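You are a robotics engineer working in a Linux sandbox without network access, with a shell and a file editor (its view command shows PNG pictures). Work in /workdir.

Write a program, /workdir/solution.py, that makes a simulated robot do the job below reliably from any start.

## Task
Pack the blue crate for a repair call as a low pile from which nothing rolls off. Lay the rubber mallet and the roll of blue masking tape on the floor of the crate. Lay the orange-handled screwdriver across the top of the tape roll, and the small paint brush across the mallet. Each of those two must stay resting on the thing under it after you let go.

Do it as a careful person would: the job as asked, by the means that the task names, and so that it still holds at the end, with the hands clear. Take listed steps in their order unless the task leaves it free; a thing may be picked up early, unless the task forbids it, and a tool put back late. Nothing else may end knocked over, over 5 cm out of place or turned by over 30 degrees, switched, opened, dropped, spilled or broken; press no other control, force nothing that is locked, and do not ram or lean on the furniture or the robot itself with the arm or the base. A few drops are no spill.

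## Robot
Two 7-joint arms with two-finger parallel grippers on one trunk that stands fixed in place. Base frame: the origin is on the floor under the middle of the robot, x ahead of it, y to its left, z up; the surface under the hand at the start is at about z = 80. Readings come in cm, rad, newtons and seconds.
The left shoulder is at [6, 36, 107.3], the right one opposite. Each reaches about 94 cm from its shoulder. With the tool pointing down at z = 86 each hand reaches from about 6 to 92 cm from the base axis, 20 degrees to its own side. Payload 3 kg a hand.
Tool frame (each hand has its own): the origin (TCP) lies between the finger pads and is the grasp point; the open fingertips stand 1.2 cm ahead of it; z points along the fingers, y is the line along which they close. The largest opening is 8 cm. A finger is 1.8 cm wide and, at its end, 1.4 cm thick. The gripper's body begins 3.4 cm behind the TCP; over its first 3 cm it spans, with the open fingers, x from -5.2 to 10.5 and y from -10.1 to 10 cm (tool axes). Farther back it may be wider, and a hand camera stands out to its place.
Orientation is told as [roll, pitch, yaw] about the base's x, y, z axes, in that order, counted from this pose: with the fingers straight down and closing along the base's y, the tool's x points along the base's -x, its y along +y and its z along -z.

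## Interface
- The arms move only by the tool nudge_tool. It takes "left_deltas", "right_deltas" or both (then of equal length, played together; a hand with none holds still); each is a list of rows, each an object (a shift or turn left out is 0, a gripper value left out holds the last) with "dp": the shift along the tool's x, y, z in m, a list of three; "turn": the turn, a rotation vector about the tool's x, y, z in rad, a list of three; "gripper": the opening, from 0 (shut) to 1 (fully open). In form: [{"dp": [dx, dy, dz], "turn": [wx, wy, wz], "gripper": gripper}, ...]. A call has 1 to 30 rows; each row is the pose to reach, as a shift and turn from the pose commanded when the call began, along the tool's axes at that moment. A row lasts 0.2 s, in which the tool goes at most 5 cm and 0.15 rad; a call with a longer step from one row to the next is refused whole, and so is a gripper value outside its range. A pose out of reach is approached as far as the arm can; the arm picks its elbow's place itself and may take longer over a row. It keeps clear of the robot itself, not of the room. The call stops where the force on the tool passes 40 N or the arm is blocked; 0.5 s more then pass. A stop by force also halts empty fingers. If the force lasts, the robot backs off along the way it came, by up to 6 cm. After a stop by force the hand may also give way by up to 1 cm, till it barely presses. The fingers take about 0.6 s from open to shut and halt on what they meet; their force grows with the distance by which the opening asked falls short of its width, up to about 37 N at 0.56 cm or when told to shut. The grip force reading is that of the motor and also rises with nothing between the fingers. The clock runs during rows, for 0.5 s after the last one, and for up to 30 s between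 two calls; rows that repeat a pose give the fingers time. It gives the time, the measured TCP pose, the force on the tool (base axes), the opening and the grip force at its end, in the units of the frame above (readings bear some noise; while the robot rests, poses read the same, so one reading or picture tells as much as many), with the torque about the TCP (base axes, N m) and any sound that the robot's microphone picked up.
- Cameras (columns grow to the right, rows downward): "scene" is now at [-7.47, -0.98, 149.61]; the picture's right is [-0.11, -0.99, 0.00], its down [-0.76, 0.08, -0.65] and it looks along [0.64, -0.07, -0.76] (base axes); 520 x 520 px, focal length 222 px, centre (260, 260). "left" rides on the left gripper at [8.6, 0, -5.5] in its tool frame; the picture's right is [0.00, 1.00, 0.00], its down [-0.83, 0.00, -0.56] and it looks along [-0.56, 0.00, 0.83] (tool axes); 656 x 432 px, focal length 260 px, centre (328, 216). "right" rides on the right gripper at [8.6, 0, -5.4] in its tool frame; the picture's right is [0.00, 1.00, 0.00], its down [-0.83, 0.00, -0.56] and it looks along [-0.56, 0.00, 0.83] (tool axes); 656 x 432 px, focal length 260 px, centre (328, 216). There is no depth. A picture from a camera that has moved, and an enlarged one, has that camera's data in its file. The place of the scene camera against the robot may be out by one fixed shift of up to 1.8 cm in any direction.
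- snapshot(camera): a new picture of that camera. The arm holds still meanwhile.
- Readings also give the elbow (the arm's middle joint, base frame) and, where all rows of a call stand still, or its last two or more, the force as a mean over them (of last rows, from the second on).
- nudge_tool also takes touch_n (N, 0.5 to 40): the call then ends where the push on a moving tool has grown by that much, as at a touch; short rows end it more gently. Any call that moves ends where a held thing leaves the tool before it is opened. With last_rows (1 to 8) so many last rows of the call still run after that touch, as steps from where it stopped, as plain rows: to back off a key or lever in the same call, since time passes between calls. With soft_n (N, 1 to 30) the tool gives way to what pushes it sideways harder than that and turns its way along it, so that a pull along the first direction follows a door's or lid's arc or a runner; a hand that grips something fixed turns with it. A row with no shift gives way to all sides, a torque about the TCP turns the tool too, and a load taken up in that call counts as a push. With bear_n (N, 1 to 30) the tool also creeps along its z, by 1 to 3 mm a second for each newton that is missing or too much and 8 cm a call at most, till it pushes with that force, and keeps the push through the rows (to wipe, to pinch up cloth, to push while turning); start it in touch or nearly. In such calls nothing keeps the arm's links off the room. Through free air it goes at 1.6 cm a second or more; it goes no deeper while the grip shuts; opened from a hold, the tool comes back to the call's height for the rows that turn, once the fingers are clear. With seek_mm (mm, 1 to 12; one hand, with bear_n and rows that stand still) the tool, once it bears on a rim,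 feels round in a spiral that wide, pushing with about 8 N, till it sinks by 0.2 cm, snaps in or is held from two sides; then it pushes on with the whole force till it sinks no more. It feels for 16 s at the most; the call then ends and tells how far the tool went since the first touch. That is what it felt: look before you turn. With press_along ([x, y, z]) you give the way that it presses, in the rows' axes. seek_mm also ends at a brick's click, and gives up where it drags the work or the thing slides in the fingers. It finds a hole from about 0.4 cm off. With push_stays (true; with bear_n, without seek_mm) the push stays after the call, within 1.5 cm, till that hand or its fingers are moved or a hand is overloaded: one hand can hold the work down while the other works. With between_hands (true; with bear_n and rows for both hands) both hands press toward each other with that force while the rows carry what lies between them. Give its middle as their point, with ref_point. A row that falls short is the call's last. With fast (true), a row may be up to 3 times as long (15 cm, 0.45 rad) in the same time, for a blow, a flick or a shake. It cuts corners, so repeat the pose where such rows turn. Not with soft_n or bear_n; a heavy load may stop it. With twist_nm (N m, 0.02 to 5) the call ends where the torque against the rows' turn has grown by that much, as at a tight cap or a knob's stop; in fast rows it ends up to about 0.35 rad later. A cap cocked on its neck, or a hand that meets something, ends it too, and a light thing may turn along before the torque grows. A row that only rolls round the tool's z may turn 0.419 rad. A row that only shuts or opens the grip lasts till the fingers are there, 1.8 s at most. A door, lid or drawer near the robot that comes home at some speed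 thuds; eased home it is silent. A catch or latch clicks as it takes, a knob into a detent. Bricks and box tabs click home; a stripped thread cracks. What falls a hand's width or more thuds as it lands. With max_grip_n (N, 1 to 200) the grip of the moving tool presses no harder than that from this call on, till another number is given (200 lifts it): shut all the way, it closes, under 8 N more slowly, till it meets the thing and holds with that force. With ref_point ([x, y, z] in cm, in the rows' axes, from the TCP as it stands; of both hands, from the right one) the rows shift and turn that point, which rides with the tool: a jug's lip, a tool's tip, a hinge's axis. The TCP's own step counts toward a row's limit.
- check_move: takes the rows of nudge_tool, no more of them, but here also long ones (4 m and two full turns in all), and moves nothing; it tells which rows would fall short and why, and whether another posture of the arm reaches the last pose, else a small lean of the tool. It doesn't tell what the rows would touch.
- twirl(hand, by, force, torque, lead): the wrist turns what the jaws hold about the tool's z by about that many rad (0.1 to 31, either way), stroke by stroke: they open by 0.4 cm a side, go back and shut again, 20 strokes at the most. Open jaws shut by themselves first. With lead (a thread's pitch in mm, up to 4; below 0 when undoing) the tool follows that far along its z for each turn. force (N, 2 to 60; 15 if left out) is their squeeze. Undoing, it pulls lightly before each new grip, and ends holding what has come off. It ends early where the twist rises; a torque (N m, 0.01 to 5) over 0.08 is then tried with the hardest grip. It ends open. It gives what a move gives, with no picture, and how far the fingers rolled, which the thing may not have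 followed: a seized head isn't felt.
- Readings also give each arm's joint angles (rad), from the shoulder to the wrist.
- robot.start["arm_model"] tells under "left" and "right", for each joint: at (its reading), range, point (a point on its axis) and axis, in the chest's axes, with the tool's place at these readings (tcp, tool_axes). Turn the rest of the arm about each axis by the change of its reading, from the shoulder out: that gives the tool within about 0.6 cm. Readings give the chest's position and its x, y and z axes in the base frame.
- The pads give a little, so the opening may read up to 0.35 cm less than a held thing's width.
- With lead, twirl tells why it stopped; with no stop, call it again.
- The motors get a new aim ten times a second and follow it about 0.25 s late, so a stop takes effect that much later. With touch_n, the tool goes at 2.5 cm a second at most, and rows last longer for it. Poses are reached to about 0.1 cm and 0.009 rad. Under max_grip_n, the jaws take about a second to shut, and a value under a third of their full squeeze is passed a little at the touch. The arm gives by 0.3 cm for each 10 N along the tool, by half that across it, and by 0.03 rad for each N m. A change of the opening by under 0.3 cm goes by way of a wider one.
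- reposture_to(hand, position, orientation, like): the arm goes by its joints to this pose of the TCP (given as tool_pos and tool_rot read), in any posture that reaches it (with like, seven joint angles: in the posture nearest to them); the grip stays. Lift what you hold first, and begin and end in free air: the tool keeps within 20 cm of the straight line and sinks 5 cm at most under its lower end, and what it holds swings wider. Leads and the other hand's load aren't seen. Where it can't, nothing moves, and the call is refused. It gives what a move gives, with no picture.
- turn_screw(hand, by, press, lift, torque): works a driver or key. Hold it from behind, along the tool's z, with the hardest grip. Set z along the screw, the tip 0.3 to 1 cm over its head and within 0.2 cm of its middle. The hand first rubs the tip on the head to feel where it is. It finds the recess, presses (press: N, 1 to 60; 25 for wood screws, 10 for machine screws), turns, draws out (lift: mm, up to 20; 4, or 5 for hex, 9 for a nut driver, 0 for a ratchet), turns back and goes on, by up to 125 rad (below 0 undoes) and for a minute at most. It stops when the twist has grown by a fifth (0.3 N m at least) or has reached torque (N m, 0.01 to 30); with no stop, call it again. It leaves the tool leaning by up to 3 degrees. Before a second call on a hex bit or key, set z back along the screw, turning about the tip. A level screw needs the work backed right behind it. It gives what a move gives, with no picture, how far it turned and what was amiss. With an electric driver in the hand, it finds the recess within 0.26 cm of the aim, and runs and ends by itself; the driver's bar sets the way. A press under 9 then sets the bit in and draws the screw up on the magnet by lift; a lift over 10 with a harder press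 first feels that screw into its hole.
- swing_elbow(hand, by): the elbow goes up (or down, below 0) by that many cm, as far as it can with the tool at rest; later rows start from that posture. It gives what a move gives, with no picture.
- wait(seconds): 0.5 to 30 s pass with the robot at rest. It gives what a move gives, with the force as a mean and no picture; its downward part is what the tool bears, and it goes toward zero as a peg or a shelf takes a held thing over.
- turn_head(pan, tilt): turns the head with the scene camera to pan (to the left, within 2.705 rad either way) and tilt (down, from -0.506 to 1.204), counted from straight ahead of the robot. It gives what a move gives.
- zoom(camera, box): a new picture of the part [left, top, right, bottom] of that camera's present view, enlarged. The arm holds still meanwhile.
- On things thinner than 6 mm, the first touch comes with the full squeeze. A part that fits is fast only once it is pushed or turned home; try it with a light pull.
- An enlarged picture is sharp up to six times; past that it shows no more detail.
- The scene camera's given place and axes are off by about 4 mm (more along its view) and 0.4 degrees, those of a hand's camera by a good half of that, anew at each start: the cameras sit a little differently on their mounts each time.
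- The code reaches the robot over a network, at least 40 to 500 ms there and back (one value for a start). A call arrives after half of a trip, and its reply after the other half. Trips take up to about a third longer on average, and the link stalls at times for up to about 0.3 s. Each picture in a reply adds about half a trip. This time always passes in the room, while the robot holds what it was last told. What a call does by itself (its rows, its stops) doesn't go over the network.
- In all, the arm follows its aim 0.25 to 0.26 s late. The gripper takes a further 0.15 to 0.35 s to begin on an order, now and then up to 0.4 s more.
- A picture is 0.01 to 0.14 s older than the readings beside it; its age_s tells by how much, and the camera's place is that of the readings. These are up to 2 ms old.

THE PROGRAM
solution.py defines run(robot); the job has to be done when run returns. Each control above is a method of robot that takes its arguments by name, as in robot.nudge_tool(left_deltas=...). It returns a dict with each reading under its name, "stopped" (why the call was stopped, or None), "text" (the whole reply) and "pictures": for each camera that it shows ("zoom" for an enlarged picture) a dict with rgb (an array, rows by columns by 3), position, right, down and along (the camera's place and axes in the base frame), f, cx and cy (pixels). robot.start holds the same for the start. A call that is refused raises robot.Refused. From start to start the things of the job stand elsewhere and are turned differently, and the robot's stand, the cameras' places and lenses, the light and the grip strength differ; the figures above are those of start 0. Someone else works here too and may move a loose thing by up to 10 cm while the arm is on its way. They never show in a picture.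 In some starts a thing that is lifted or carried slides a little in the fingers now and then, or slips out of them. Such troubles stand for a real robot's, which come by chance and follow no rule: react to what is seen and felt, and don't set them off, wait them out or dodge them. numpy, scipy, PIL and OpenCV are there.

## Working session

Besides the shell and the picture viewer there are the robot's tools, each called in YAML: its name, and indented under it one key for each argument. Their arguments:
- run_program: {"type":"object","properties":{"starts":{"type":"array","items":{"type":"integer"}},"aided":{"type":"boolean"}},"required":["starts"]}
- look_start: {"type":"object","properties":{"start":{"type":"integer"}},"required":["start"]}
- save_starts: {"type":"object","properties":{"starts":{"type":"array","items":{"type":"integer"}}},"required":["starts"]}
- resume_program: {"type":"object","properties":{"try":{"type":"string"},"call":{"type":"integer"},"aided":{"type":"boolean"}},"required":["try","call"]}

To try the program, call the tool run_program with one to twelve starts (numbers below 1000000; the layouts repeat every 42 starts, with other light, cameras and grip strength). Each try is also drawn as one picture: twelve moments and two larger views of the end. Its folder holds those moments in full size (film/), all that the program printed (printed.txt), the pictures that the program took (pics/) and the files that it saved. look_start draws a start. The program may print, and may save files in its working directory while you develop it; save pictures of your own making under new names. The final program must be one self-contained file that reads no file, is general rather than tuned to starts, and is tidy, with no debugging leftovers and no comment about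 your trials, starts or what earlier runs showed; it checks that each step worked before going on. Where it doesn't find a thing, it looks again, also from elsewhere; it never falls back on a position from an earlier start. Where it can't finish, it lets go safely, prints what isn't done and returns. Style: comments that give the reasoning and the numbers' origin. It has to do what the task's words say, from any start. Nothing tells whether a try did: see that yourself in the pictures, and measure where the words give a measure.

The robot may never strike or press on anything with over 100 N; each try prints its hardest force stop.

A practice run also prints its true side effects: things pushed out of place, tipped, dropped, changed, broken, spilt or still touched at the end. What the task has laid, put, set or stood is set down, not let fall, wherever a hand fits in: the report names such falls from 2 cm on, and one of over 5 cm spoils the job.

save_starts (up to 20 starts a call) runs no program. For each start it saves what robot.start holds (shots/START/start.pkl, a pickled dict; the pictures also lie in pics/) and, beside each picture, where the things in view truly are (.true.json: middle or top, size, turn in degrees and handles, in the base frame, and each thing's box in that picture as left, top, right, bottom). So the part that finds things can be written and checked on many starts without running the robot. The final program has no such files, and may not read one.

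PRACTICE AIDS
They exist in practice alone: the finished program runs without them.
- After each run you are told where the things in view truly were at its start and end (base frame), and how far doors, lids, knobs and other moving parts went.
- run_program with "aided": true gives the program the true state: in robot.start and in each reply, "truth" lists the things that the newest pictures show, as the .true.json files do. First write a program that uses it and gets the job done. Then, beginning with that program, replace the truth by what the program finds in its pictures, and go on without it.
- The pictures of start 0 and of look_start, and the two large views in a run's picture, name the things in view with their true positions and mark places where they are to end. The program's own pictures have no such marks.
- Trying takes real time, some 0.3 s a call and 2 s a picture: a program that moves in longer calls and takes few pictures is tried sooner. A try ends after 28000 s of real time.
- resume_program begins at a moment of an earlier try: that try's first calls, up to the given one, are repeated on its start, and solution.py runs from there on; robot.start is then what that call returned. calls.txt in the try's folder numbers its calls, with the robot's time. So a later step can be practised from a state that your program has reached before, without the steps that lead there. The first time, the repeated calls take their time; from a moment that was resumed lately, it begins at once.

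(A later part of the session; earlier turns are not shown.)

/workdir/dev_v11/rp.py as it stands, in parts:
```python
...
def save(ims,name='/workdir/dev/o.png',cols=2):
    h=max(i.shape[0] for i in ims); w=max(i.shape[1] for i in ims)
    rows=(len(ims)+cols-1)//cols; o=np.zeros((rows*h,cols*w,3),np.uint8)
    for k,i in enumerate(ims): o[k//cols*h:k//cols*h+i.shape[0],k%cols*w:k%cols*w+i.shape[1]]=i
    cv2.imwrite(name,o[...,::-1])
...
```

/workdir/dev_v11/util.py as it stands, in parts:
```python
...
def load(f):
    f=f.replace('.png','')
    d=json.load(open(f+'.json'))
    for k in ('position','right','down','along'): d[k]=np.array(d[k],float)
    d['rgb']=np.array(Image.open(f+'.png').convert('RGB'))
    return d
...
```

View /workdir/dev/ends_048.png

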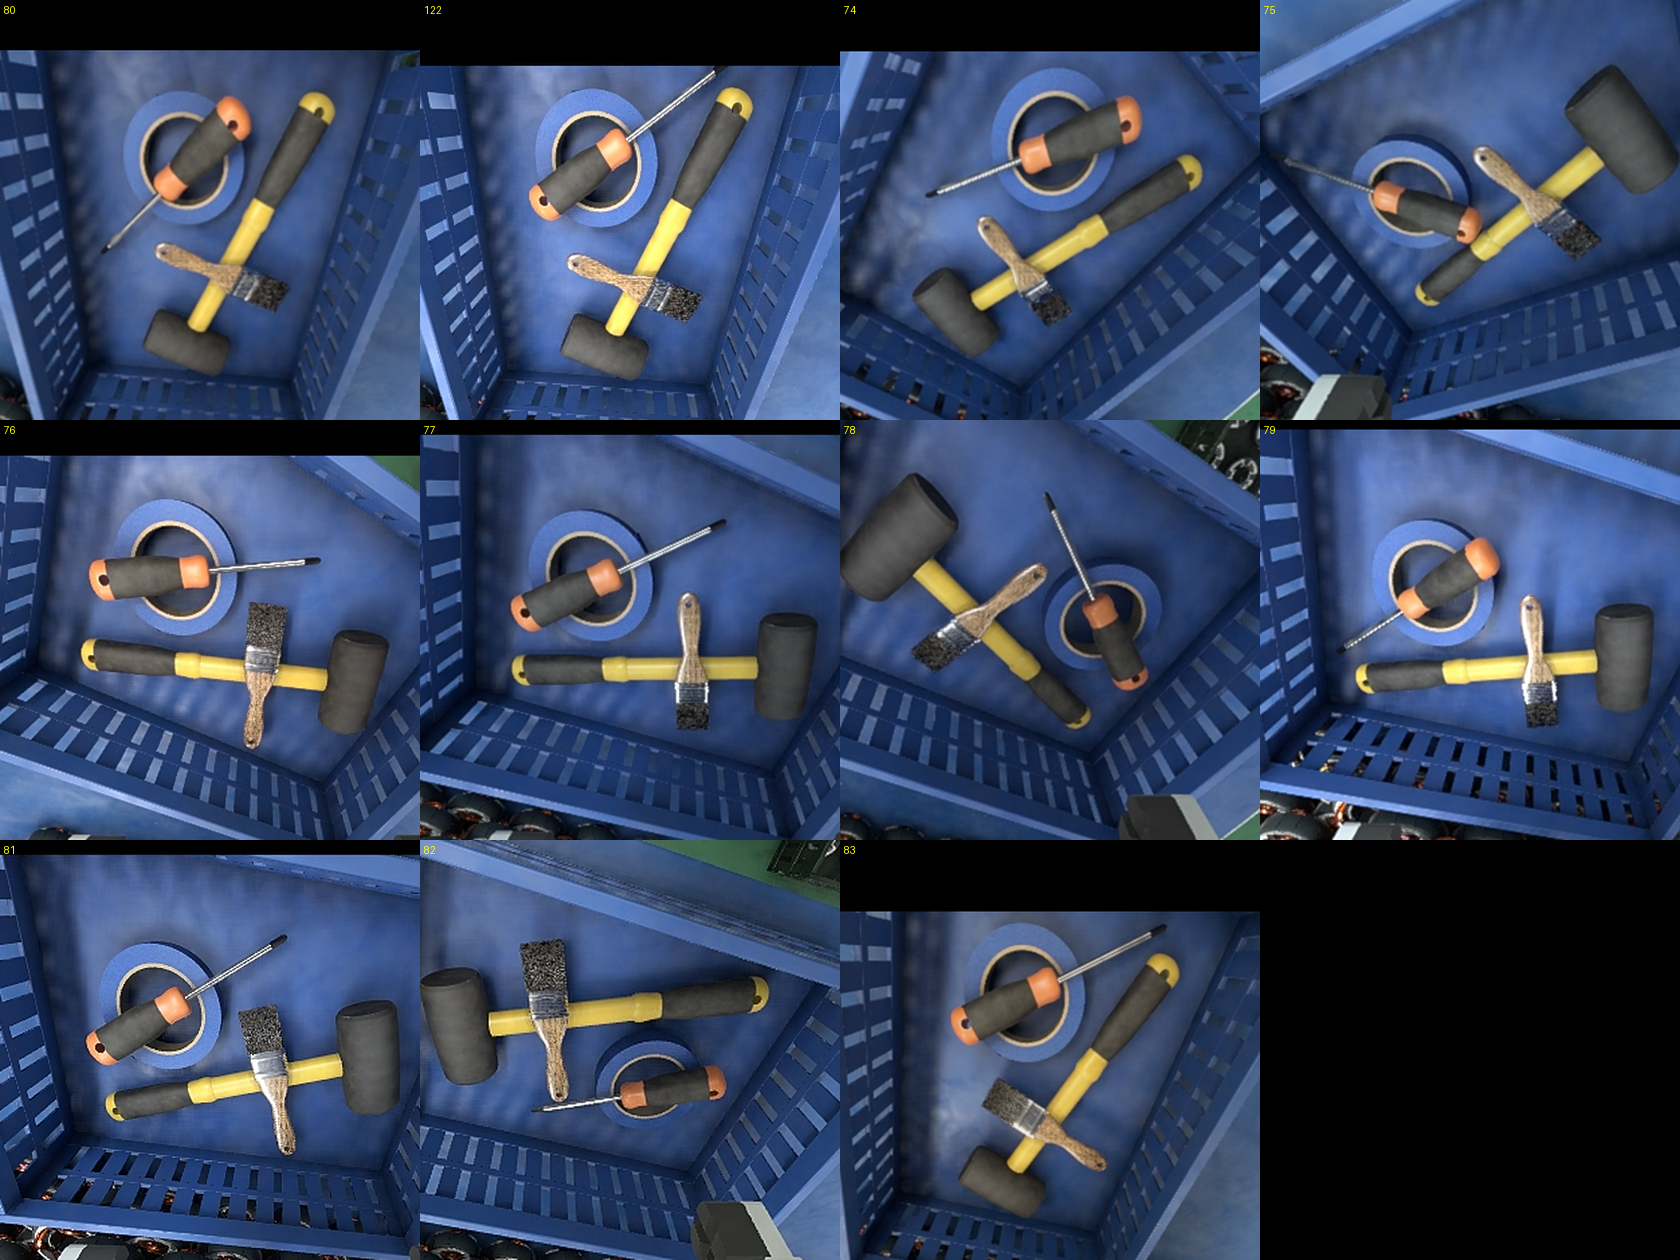

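run_program:
  starts: [168,171,173,177,178,183,186,189,191,193,196,199]

```text
start 168: the program ran to its end; ended at 636 s after 273 calls; force stops 0; side effects: none; picture: runs/049_start168/film.png
truly, at the start (base frame, cm): rubber mallet middle [65.9, 20.0, 82.9], turned -180.0 degrees; blue crate top [62.2, -8.6, 80.6], turned 80.0 degrees; masking tape middle [65.9, 32.0, 81.2], turned 90.0 degrees; cross screwdriver middle [97.1, -46.9, 81.5], turned 0.0 degrees; paint brush middle [59.4, -35.2, 80.6], turned -172.0 degrees; blue crate middle [62.2, -8.6, 87.5], turned 80.0 degrees; wound stator middle [104.4, 11.0, 100.9], turned 88.0 degrees
truly, at the end (base frame, cm): rubber mallet middle [58.2, -8.2, 83.5], turned -79.0 degrees; blue crate top [62.2, -8.6, 80.6], turned 80.0 degrees; masking tape middle [65.9, -1.3, 81.8], turned 92.0 degrees; cross screwdriver middle [68.8, 1.3, 84.0], turned 39.0 degrees; paint brush middle [59.2, -11.3, 84.3], turned -169.0 degrees
Trying again: the mallet cannot be put there as it is held.
Trying again: the mallet slipped out of the fingers.
Trying again: the left hand was stopped as it rose.
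Trying again: the screwdriver cannot be put there as it is held.
Trying again: the brush slipped out of the fingers.
Trying again: the brush lies elsewhere now.
Trying again: the brush lies elsewhere now.
Packed: mallet and tape on the floor of the crate, screwdriver on the tape, brush on the mallet.

start 171: the program ran to its end; ended at 304 s after 148 calls; force stops 0; side effects: none; picture: runs/049_start171/film.png
truly, at the start (base frame, cm): rubber mallet middle [72.2, 17.9, 82.9], turned 4.0 degrees; blue crate top [67.5, -10.1, 80.6], turned 162.0 degrees; masking tape middle [55.5, 33.8, 81.2], turned 2.0 degrees; cross screwdriver middle [86.5, -40.5, 81.5], turned -23.0 degrees; paint brush middle [66.6, -48.7, 80.6], turned -64.0 degrees; blue crate middle [67.5, -10.1, 87.5], turned 162.0 degrees; wound stator middle [104.4, 11.0, 100.9], turned 88.0 degrees; wound stator middle [104.3, 15.4, 97.2], turned -180.0 degrees; wound stator middle [104.5, 6.6, 104.6], turned 91.0 degrees; wound stator middle [104.4, 19.8, 93.5], turned 180.0 degrees; wound stator middle [104.5, 2.2, 108.3], turned 179.0 degrees; wound stator middle [104.3, 6.6, 97.2], turned 91.0 degrees; wound stator middle [104.5, 11.0, 93.5], turned 88.0 degrees; wound stator middle [104.4, 2.2, 100.9], turned 89.0 degrees; wound stator middle [104.3, 15.4, 89.8], turned 90.0 degrees; wound stator middle [104.4, 24.2, 89.8], turned 90.0 degrees
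truly, at the end (base frame, cm): rubber mallet middle [68.7, -6.5, 83.5], turned -39.0 degrees; blue crate top [67.5, -10.1, 80.6], turned 162.0 degrees; masking tape middle [59.1, -10.1, 81.8], turned 1.0 degrees; cross screwdriver middle [61.0, -12.6, 84.1], turned -52.0 degrees; paint brush middle [71.4, -8.2, 84.3], turned -127.0 degrees
Trying again: the brush slipped out of the fingers.
Packed: mallet and tape on the floor of the crate, screwdriver on the tape, brush on the mallet.

start 173: the program ran to its end; ended at 318 s after 150 calls; force stops 0; side effects: none; picture: runs/049_start173/film.png
truly, at the start (base frame, cm): rubber mallet middle [77.8, 15.9, 82.9], turned 9.0 degrees; blue crate top [65.1, -18.1, 80.6], turned -105.0 degrees; masking tape middle [81.9, 31.2, 81.2], turned -80.0 degrees; cross screwdriver middle [92.7, -45.8, 81.5], turned -65.0 degrees; paint brush middle [52.8, -53.5, 80.6], turned 174.0 degrees; blue crate middle [65.1, -18.1, 87.5], turned -105.0 degrees
truly, at the end (base frame, cm): rubber mallet middle [61.3, -16.7, 83.5], turned -84.0 degrees; blue crate top [65.1, -18.1, 80.6], turned -105.0 degrees; masking tape middle [69.5, -10.6, 81.8], turned -86.0 degrees; cross screwdriver middle [69.9, -14.1, 83.7], turned -78.0 degrees; paint brush middle [62.3, -20.0, 84.2], turned -175.0 degrees
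Packed: mallet and tape on the floor of the crate, screwdriver on the tape, brush on the mallet.

start 177: the program ran to its end; ended at 386 s after 197 calls; force stops 0; side effects: none; picture: runs/049_start177/film.png
truly, at the start (base frame, cm): rubber mallet middle [82.3, 25.3, 82.9], turned -97.0 degrees; blue crate top [76.1, -23.3, 80.6], turned -1.0 degrees; masking tape middle [59.3, 10.1, 81.2], turned -9.0 degrees; cross screwdriver middle [91.7, -51.9, 81.5], turned -178.0 degrees; paint brush middle [71.5, -49.6, 80.6], turned -20.0 degrees; blue crate middle [76.1, -23.3, 87.5], turned -1.0 degrees
truly, at the end (base frame, cm): rubber mallet middle [75.7, -19.1, 83.5], turned -22.0 degrees; blue crate top [76.1, -23.3, 80.6], turned -1.0 degrees; masking tape middle [67.6, -25.6, 81.8], turned 1.0 degrees; cross screwdriver middle [65.5, -23.1, 84.1], turned 127.0 degrees; paint brush middle [78.8, -20.2, 84.3], turned -107.0 degrees
Packed: mallet and tape on the floor of the crate, screwdriver on the tape, brush on the mallet.

start 178: the program ran to its end; ended at 312 s after 159 calls; force stops 0; side effects: none; picture: runs/049_start178/film.png
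truly, at the start (base frame, cm): rubber mallet middle [76.0, 15.1, 82.9], turned -180.0 degrees; blue crate top [66.7, -17.1, 80.6], turned 178.0 degrees; masking tape middle [93.3, 30.5, 81.2], turned 117.0 degrees; cross screwdriver middle [69.0, -40.4, 81.5], turned 3.0 degrees; paint brush middle [58.6, -51.8, 80.6], turned 166.0 degrees; blue crate middle [66.7, -17.1, 87.5], turned 178.0 degrees; wound stator middle [109.4, 11.0, 100.9], turned 88.0 degrees; wound stator middle [109.5, 6.6, 104.6], turned 91.0 degrees; wound stator middle [109.3, 15.4, 97.2], turned -180.0 degrees; wound stator middle [109.5, 2.2, 108.3], turned 179.0 degrees
truly, at the end (base frame, cm): rubber mallet middle [66.9, -13.3, 83.5], turned -161.0 degrees; blue crate top [66.7, -17.1, 80.6], turned 178.0 degrees; masking tape middle [75.1, -20.0, 81.8], turned 100.0 degrees; cross screwdriver middle [77.4, -22.7, 84.0], turned -45.0 degrees; paint brush middle [64.0, -14.5, 84.3], turned 109.0 degrees
Packed: mallet and tape on the floor of the crate, screwdriver on the tape, brush on the mallet.

start 183: the program ran to its end; ended at 263 s after 133 calls; force stops 0; side effects: none; picture: runs/049_start183/film.png
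truly, at the start (base frame, cm): rubber mallet middle [66.0, 20.0, 82.9], turned -180.0 degrees; blue crate top [69.2, -11.3, 80.6], turned -78.0 degrees; masking tape middle [60.7, 32.6, 81.2], turned -86.0 degrees; cross screwdriver middle [75.6, -41.1, 81.5], turned 175.0 degrees; paint brush middle [55.2, -43.7, 80.6], turned 75.0 degrees; blue crate middle [69.2, -11.3, 87.5], turned -78.0 degrees; wound stator middle [104.3, 15.4, 97.2], turned -180.0 degrees
truly, at the end (base frame, cm): rubber mallet middle [72.8, -10.3, 83.5], turned 123.0 degrees; blue crate top [69.2, -11.3, 80.6], turned -78.0 degrees; masking tape middle [68.3, -19.4, 81.8], turned -92.0 degrees; cross screwdriver middle [65.9, -17.3, 84.1], turned 136.0 degrees; paint brush middle [70.9, -7.8, 84.3], turned 34.0 degrees
Packed: mallet and tape on the floor of the crate, screwdriver on the tape, brush on the mallet.

start 186: the program ran to its end; ended at 323 s after 152 calls; force stops 0; side effects: none; picture: runs/049_start186/film.png
truly, at the start (base frame, cm): rubber mallet middle [76.0, 21.4, 82.9], turned -180.0 degrees; blue crate top [67.4, -7.4, 80.6], turned -5.0 degrees; masking tape middle [94.5, 36.3, 81.2], turned -52.0 degrees; cross screwdriver middle [93.6, -38.1, 81.5], turned 30.0 degrees; paint brush middle [71.9, -44.2, 80.6], turned 85.0 degrees; blue crate middle [67.4, -7.4, 87.5], turned -5.0 degrees
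truly, at the end (base frame, cm): rubber mallet middle [66.9, -11.5, 83.5], turned 155.0 degrees; blue crate top [67.4, -7.4, 80.6], turned -5.0 degrees; masking tape middle [75.4, -5.7, 81.8], turned -32.0 degrees; cross screwdriver middle [78.2, -3.4, 84.0], turned 38.0 degrees; paint brush middle [63.3, -10.0, 84.4], turned 65.0 degrees
Trying again: the brush slipped out of the fingers.
Packed: mallet and tape on the floor of the crate, screwdriver on the tape, brush on the mallet.

start 189: the program ran to its end; ended at 411 s after 192 calls; force stops 0; side effects: none; picture: runs/049_start189/film.png
truly, at the start (base frame, cm): rubber mallet middle [85.4, 21.7, 82.9], turned -9.0 degrees; blue crate top [64.5, -12.4, 80.6], turned 81.0 degrees; masking tape middle [67.8, 37.7, 81.2], turned 71.0 degrees; cross screwdriver middle [94.0, -31.7, 81.5], turned -111.0 degrees; paint brush middle [60.3, -43.6, 80.6], turned -70.0 degrees; blue crate middle [64.5, -12.4, 87.5], turned 81.0 degrees
truly, at the end (base frame, cm): rubber mallet middle [60.4, -12.2, 83.5], turned -77.0 degrees; blue crate top [64.5, -12.4, 80.6], turned 81.0 degrees; masking tape middle [68.3, -4.9, 81.8], turned 66.0 degrees; cross screwdriver middle [69.8, -7.4, 84.1], turned -60.0 degrees; paint brush middle [60.3, -15.5, 84.1], turned 13.0 degrees
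Trying again: the screwdriver lies elsewhere now.
Packed: mallet and tape on the floor of the crate, screwdriver on the tape, brush on the mallet.

start 191: the program ran to its end; ended at 507 s after 230 calls; force stops 0; side effects: none; picture: runs/049_start191/film.png
truly, at the start (base frame, cm): rubber mallet middle [69.6, 35.0, 82.9], turned -180.0 degrees; blue crate top [64.0, -4.0, 80.6], turned 88.0 degrees; masking tape middle [80.3, 47.0, 81.2], turned -90.0 degrees; cross screwdriver middle [96.0, -20.2, 81.5], turned -60.0 degrees; paint brush middle [60.2, -34.7, 80.6], turned 33.0 degrees; blue crate middle [64.0, -4.0, 87.5], turned 88.0 degrees
truly, at the end (base frame, cm): rubber mallet middle [68.0, -2.6, 83.5], turned -113.0 degrees; blue crate top [63.8, -2.9, 80.6], turned 88.0 degrees; masking tape middle [61.6, 5.6, 81.8], turned -95.0 degrees; cross screwdriver middle [64.1, 7.4, 83.5], turned 37.0 degrees; paint brush middle [66.6, -5.4, 84.3], turned -22.0 degrees
Packed: mallet and tape on the floor of the crate, screwdriver on the tape, brush on the mallet.

start 193: the program ran to its end; ended at 421 s after 228 calls; force stops 0; side effects: none; picture: runs/049_start193/film.png
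truly, at the start (base frame, cm): rubber mallet middle [67.2, 20.0, 82.9], turned -180.0 degrees; blue crate top [68.1, -15.0, 80.6], turned 92.0 degrees; masking tape middle [64.1, 34.5, 81.2], turned -1.0 degrees; cross screwdriver middle [87.9, -41.8, 81.5], turned -178.0 degrees; paint brush middle [58.5, -46.6, 80.6], turned 41.0 degrees; blue crate middle [68.1, -15.0, 87.5], turned 92.0 degrees; wound stator middle [104.4, 11.0, 100.9], turned 88.0 degrees; wound stator middle [104.3, 15.4, 97.2], turned -180.0 degrees; wound stator middle [104.5, 6.6, 104.6], turned 91.0 degrees; wound stator middle [104.4, 19.8, 93.5], turned 180.0 degrees; wound stator middle [104.5, 2.2, 108.3], turned 179.0 degrees; wound stator middle [104.3, 6.6, 97.2], turned 91.0 degrees; wound stator middle [104.5, 11.0, 93.5], turned 88.0 degrees; wound stator middle [104.4, 2.2, 100.9], turned 89.0 degrees; wound stator middle [104.3, 15.4, 89.8], turned 90.0 degrees; wound stator middle [104.4, 24.2, 89.8], turned 90.0 degrees
truly, at the end (base frame, cm): rubber mallet middle [71.8, -14.7, 83.5], turned 113.0 degrees; blue crate top [68.1, -15.0, 80.6], turned 92.0 degrees; masking tape middle [66.1, -23.2, 81.8], turned 0.0 degrees; cross screwdriver middle [64.1, -20.8, 84.1], turned 126.0 degrees; paint brush middle [69.9, -12.2, 84.1], turned 21.0 degrees
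Packed: mallet and tape on the floor of the crate, screwdriver on the tape, brush on the mallet.

start 196: the program ran to its end; ended at 342 s after 170 calls; force stops 0; side effects: none; picture: runs/049_start196/film.png
truly, at the start (base frame, cm): rubber mallet middle [82.8, 20.0, 82.9], turned -180.0 degrees; blue crate top [62.8, -8.2, 80.6], turned -85.0 degrees; masking tape middle [82.8, 32.0, 81.2], turned 90.0 degrees; cross screwdriver middle [88.1, -41.6, 81.5], turned -166.0 degrees; paint brush middle [66.0, -44.2, 80.6], turned -61.0 degrees; blue crate middle [62.8, -8.2, 87.5], turned -85.0 degrees; wound stator middle [104.4, 11.0, 100.9], turned 88.0 degrees; wound stator middle [104.3, 15.4, 97.2], turned -180.0 degrees
truly, at the end (base frame, cm): rubber mallet middle [59.0, -7.7, 83.5], turned 75.0 degrees; blue crate top [62.8, -8.2, 80.6], turned -85.0 degrees; masking tape middle [66.0, -15.7, 81.8], turned 74.0 degrees; cross screwdriver middle [63.8, -18.0, 84.1], turned -134.0 degrees; paint brush middle [59.4, -4.5, 84.3], turned -14.0 degrees
Packed: mallet and tape on the floor of the crate, screwdriver on the tape, brush on the mallet.

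start 199: the program ran to its end; ended at 385 s after 203 calls; force stops 0; side effects: none; picture: runs/049_start199/film.png
truly, at the start (base frame, cm): rubber mallet middle [76.0, 20.7, 82.9], turned -180.0 degrees; blue crate top [68.3, -13.5, 80.6], turned 174.0 degrees; masking tape middle [61.5, 36.6, 81.2], turned -35.0 degrees; cross screwdriver middle [83.4, -41.5, 81.5], turned -144.0 degrees; paint brush middle [59.4, -39.6, 80.6], turned 155.0 degrees; blue crate middle [68.3, -13.5, 87.5], turned 174.0 degrees
truly, at the end (base frame, cm): rubber mallet middle [69.4, -9.0, 83.5], turned -27.0 degrees; blue crate top [68.3, -13.5, 80.6], turned 174.0 degrees; masking tape middle [60.4, -15.0, 81.8], turned -6.0 degrees; cross screwdriver middle [59.0, -12.2, 83.7], turned 115.0 degrees; paint brush middle [71.3, -10.6, 84.1], turned 64.0 degrees
Trying again: the screwdriver slipped out of the fingers.
Trying again: the screwdriver slipped out of the fingers.
Trying again: the screwdriver slipped out of the fingers.
Packed: mallet and tape on the floor of the crate, screwdriver on the tape, brush on the mallet.
```

```bash
cd /workdir; grep -n -i "start [0-9]\|trial\|earlier run\|debug\|TODO\|layout [0-9]" solution.py; python3 -m pyflakes solution.py 2>/dev/null; sed -n 1,40p solution.py; sed -n 1800,1953p solution.py
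```

```text
"""Pack the crate: mallet and tape on its floor, screwdriver across the tape, brush across the mallet.

Lengths are in cm and angles in rad; a pose is a 4 x 4 matrix. Everything is found with the hand
cameras by fitting the things' shapes to the colours seen. Every carry is planned against the
arm's reach and the room, felt for with the wrist, and checked in a picture afterwards.
"""
import contextlib
import copy
import itertools
from collections import namedtuple

import cv2
import numpy as np
from scipy import ndimage
from scipy.spatial.transform import Rotation

# ------------------------------------------------------------------------------------ geometry

TABLE_Z = 80.0
FLOOR_Z = 80.6                          # the crate's floor
RIM_Z = 95.0                            # the crate measures 40 x 30 x 15
CRATE_HALF = np.array([20.0, 15.0])
CRATE_CORNERS = np.array([(u, v, 0.0) for u in (-20.0, 20.0) for v in (-15.0, 15.0)])
RIM_OUTER = np.array([19.65, 14.75])    # half sizes of the rim's light top face, as pictured
RIM_INNER = np.array([18.7, 13.8])
DOWN = np.diag([-1.0, 1.0, -1.0, 1.0])  # the tool's axes at zero roll, pitch and yaw


def pose(x=0.0, y=0.0, z=0.0, yaw=0.0, pitch=0.0, roll=0.0):
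    """One pose, or a stack of them if the arguments are arrays. Pitch lowers the +x end."""
    x, y, z, yaw, pitch, roll = np.broadcast_arrays(x, y, z, yaw, pitch, roll)
    out = np.tile(np.eye(4), (x.size, 1, 1))
    out[:, :3, :3] = Rotation.from_euler('xyz', np.c_[roll.ravel(), pitch.ravel(), yaw.ravel()]).as_matrix()
    out[:, :3, 3] = np.c_[x.ravel(), y.ravel(), z.ravel()]
    return out.reshape(x.shape + (4, 4))


def combos(*values):
    """All combinations of the values, as one array for each argument."""
    return [v.ravel() for v in np.meshgrid(*values, indexing='ij')]
    def crate_aside(self):
        """It may end 5 cm out of place; 1 cm of that is kept for the error of seeing."""
        return self.home is not None and gap(self.home, self.room.crate) > 4.0

    def next_move(self):
        """The thing to move next, and how: the first that is not in place, but before it any that lies
        astray in the crate, and before that whatever blocks it. The crate goes back as soon as it can."""
        room, undone = self.room, self.undone()
        if self.crate_aside() and self.sake not in undone:
            back = plan_haul(room, (self.home - room.crate)[:3, 3])
            if cost_of(back) < IMPOSSIBLE:
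                return self.sake, back
            if not undone:
                raise Unfinished('the crate cannot be pulled back')
        thing = ([thing for thing in undone if room.holds(thing)] or undone[:1])[-1]

        def plan():
            return plan_move(room, thing, *self.goals(thing), ready=thing is undone[0])

        move = plan()
        other = blocker(room, thing, move, plan)
        if other is not None:
            other = next((load for load in self.laid if load.support is other and load is not thing), other)
            aside = plan_stopover(room, other, *self.goals(other), room.stops(other, avoiding=thing))
            if cost_of(aside) < IMPOSSIBLE:
                return other, aside
        move = plan_making_room(room, thing, move, plan, self.home) or move
        if move is None:
            thing.pose = None  # it may lie otherwise than it seemed
            raise Setback(f'the {thing.name} lies where neither hand can get at it')
        return thing, move

    def advance(self):
        """Make one move toward the finished pile, and see what came of it."""
        thing, plan = self.next_move()
        arm = self.take_arm(plan.side)
        if isinstance(plan, Haul):
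            self.sake = thing
            self.haul(arm, plan)
            return
        before = thing.pose
        self.handled.add(thing)
        if isinstance(plan, Stroke):
            self.stroke(arm, thing, plan)
        else:
            self.pick(arm, thing, plan)
            if plan.stop is None:
                self.put(arm, lambda: self.goals(thing), final=True)
                self.laid.add(thing)
                self.layings[thing] += 1
            elif self.room.grasps[thing].firm[plan.grasp]:
                self.put(arm, lambda: (plan.stop[None], np.zeros(1)), final=False)
            else:
                self.drag(arm, plan.stop)
        self.look_back(arm, thing)
        if thing.pose is None:
            raise Setback(f'the {thing.name} is not where it was left')
        unmoved = thing.astray(before) < 1.0 and tilt_of(thing.pose) > tilt_of(before) - 0.2
        if unmoved and isinstance(plan, Stroke):
            raise self.failure(plan.start, f'the {thing.name} did not follow the stroke')
        if unmoved and plan.stop is not None:
            raise self.failure(plan.tool, f'the {thing.name} lies as it did before')
        if thing is self.room.brush and thing in self.laid and abs(pitch_of(thing.pose)) > 0.3:
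            self.balance_point += 0.2 * np.sign(pitch_of(thing.pose))  # the shaft must go toward the end that sank

    def put_aside(self, arm):
        """Put the held thing down on a free spot."""
        thing, room = arm.thing, self.room
        thing.pose = arm.tool @ inverse(arm.held)
        stops = room.stops(thing)
        costs = 0.05 * gap(stops, arm.tool) + 3.0 * (room.surface(stops) > TABLE_Z) + room.edge_cost(thing, stops)
        self.put(arm, lambda: (stops, costs), final=False)
        self.look_back(arm, thing)

    def shed(self, arm):
        """The last resort, as for a thing that has swung and hangs: lower it right here until it bears."""
        arm.feel(raised(arm.tool, TABLE_Z - arm.tool[2, 3]))
        arm.thing.pose = None
        arm.let_go()

    def free_hands(self):
        """After a setback: put down what is held, and rise."""
        for arm in self.arms.values():
            if arm.thing is not None:
                arm.tries += 1
                if arm.tries <= 2:
                    self.put_aside(arm)
                else:
                    self.shed(arm)
            if arm.tool[2, 3] < HOVER_Z - 1.0:
                self.rise(arm)

    def inspect(self):
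        """A last look at the whole pile, from two sides."""
        arm = self.take_arm(-1)
        views = [self.look_down(arm, self.room.crate, turn) for turn in (1.2, 0.0)]
        self.recheck_crate(views[-1])
        self.recheck(self.room.things, views)

    def done(self):
        return not self.undone() and not self.crate_aside()

    def pack(self):
        self.survey()
        room, failures, uncalibrated = self.room, 0, list(SIDES)
        for _ in range(MOST_MOVES):
            try:
                self.free_hands()
                while uncalibrated:
                    self.calibrate(self.take_arm(uncalibrated.pop()))
                if len(room.failures) > failures:  # the crate may no longer stand where it was seen
                    failures = len(room.failures)
                    self.recheck_crate(self.look_down(self.take_arm(self.side), room.crate))
                for thing in room.things:
                    if thing.pose is None:
                        self.find(thing)
                if not self.laid:
                    self.mirror = best_mirror(room)
                if not self.done():
                    self.advance()
                if self.done():
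                    self.inspect()
                    if self.done():
                        return
            except Setback as setback:
                print(f'Trying again: {setback}.')
        raise Unfinished('too many setbacks')

    def leave(self):
        """Set down whatever is still held, and take both hands clear."""
        for arm in self.arms.values():
            try:
                if arm.thing is not None:
                    self.shed(arm)
                self.park(arm)
            except (Setback, self.robot.Refused) as reason:
                print(f'The {arm.name} arm stays where it is: {reason}.')


def crossing(brush, mallet):
    """Where the two long axes cross, seen from above: as x of the brush and as x of the mallet."""
    return np.linalg.lstsq(np.c_[brush[:2, 0], -mallet[:2, 0]], mallet[:2, 3] - brush[:2, 3], rcond=None)[0]


def run(robot):
    job = Job(robot)
    try:
        job.pack()
        print('Packed: mallet and tape on the floor of the crate, screwdriver on the tape, brush on the mallet.')
    except (Unfinished, Setback, robot.Refused) as reason:
        left = [thing.name for thing in job.undone()] + (['crate'] if job.crate_aside() else [])
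        print(f"Not finished: {reason}. Not in place: {', '.join(left)}.")
    finally:
        job.leave()
```

```bash
cd /workdir; python3 - <<'E'
from PIL import Image, ImageDraw
import glob, json, numpy as np
ends={168:(63,-5),171:(65,-9),173:(65.5,-15),177:(72,-22),178:(71,-17),183:(69,-14),186:(71,-8),189:(64,-10),191:(65,0),193:(68,-18),196:(62,-11),199:(65,-12)}
W=Image.new('RGB',(4*420,3*420))
for i,(s,c) in enumerate(ends.items()):
    f=sorted(glob.glob(f'runs/049_start{s}/pics/*.png'))[-3]
    im=Image.open(f).convert('RGB')
    j=json.load(open(f[:-4]+'.json'))
    d=np.array([c[0],c[1],83])-np.array(j['position'])
    z=d@np.array(j['along']);u=j['cx']+j['f']*(d@np.array(j['right']))/z;v=j['cy']+j['f']*(d@np.array(j['down']))/z
    r=j['f']*22/z
    im=im.crop((int(u-r),int(v-r),int(u+r),int(v+r))).resize((420,420),Image.LANCZOS)
    ImageDraw.Draw(im).text((4,4),str(s),fill=(255,255,0))
    W.paste(im,((i%4)*420,(i//4)*420))
W.save('dev/ends_049.png')
E
cmp solution.py runs/049_start199/solution.py && echo same; grep -l "slipped" runs/04[89]_*/printed.txt | wc -l; cat runs/04[89]_*/printed.txt | grep -c slipped;  cat runs/04[89]_*/printed.txt | grep -c "stopped as it rose"; grep -n -B8 -A4 "stopped as it rose" solution.py
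```

```text
same
7
14
3
1392-        self.go(arm, [hover_over(arm.tool, path[0, 2, 3]), *path, hover_over(tool, path[-1, 2, 3])])
1393-
1394-    def rise(self, arm, height=HOVER_Z):
1395-        """Straight up: gently while among the things, and no further if the hand catches on something."""
1396-        clear = raised(arm.tool, 3.0)
1397-        caught = arm.feel(clear, 12.0) or clear[2, 3] < height and arm.follow([hover_over(clear, height)], 1.5)
1398-        self.check_hold(arm)
1399-        if caught:
1400:            raise Setback(f'the {arm.name} hand was stopped as it rose')
1401-
1402-    def park(self, arm):
1403-        """Beside the table, clear of the other arm's work."""
1404-        spot = pose(36.0, 58.0 * arm.side, 114.0) @ DOWN
```

View /workdir/dev/ends_049.png

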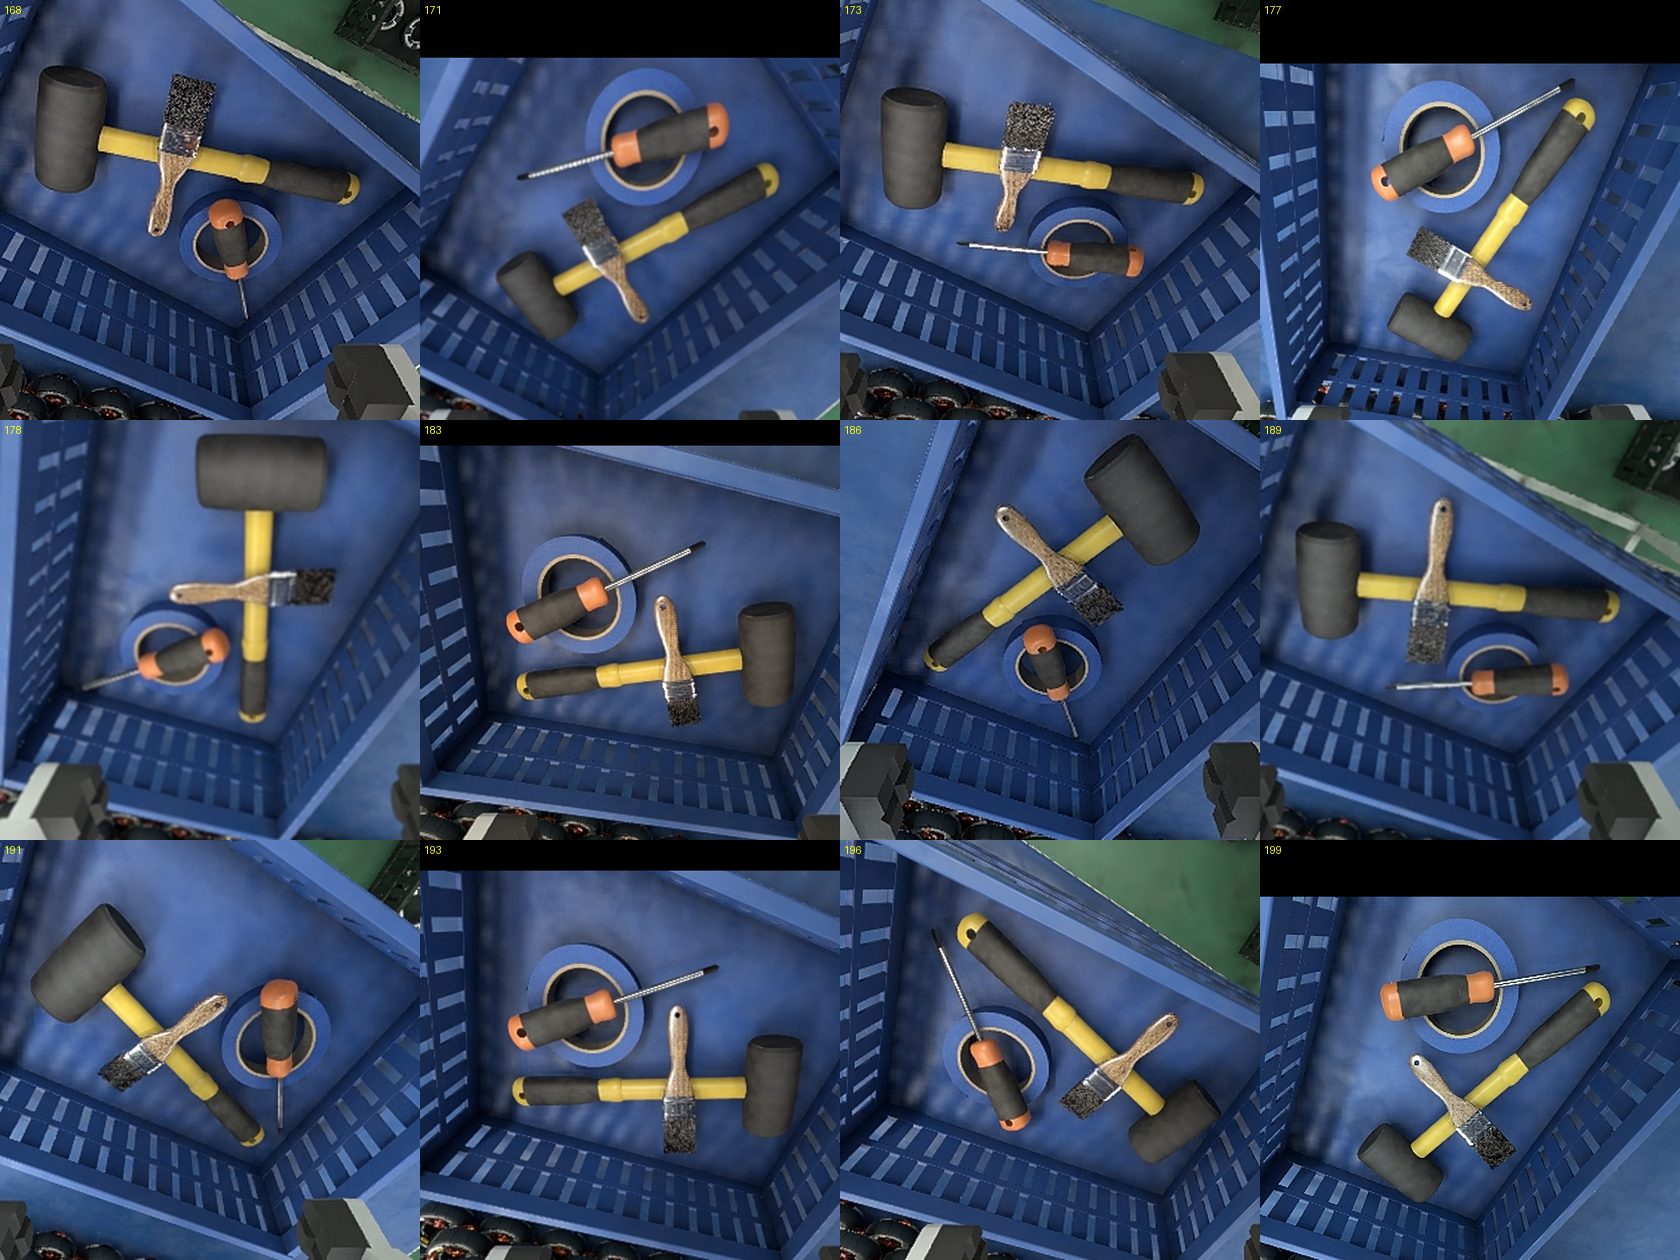

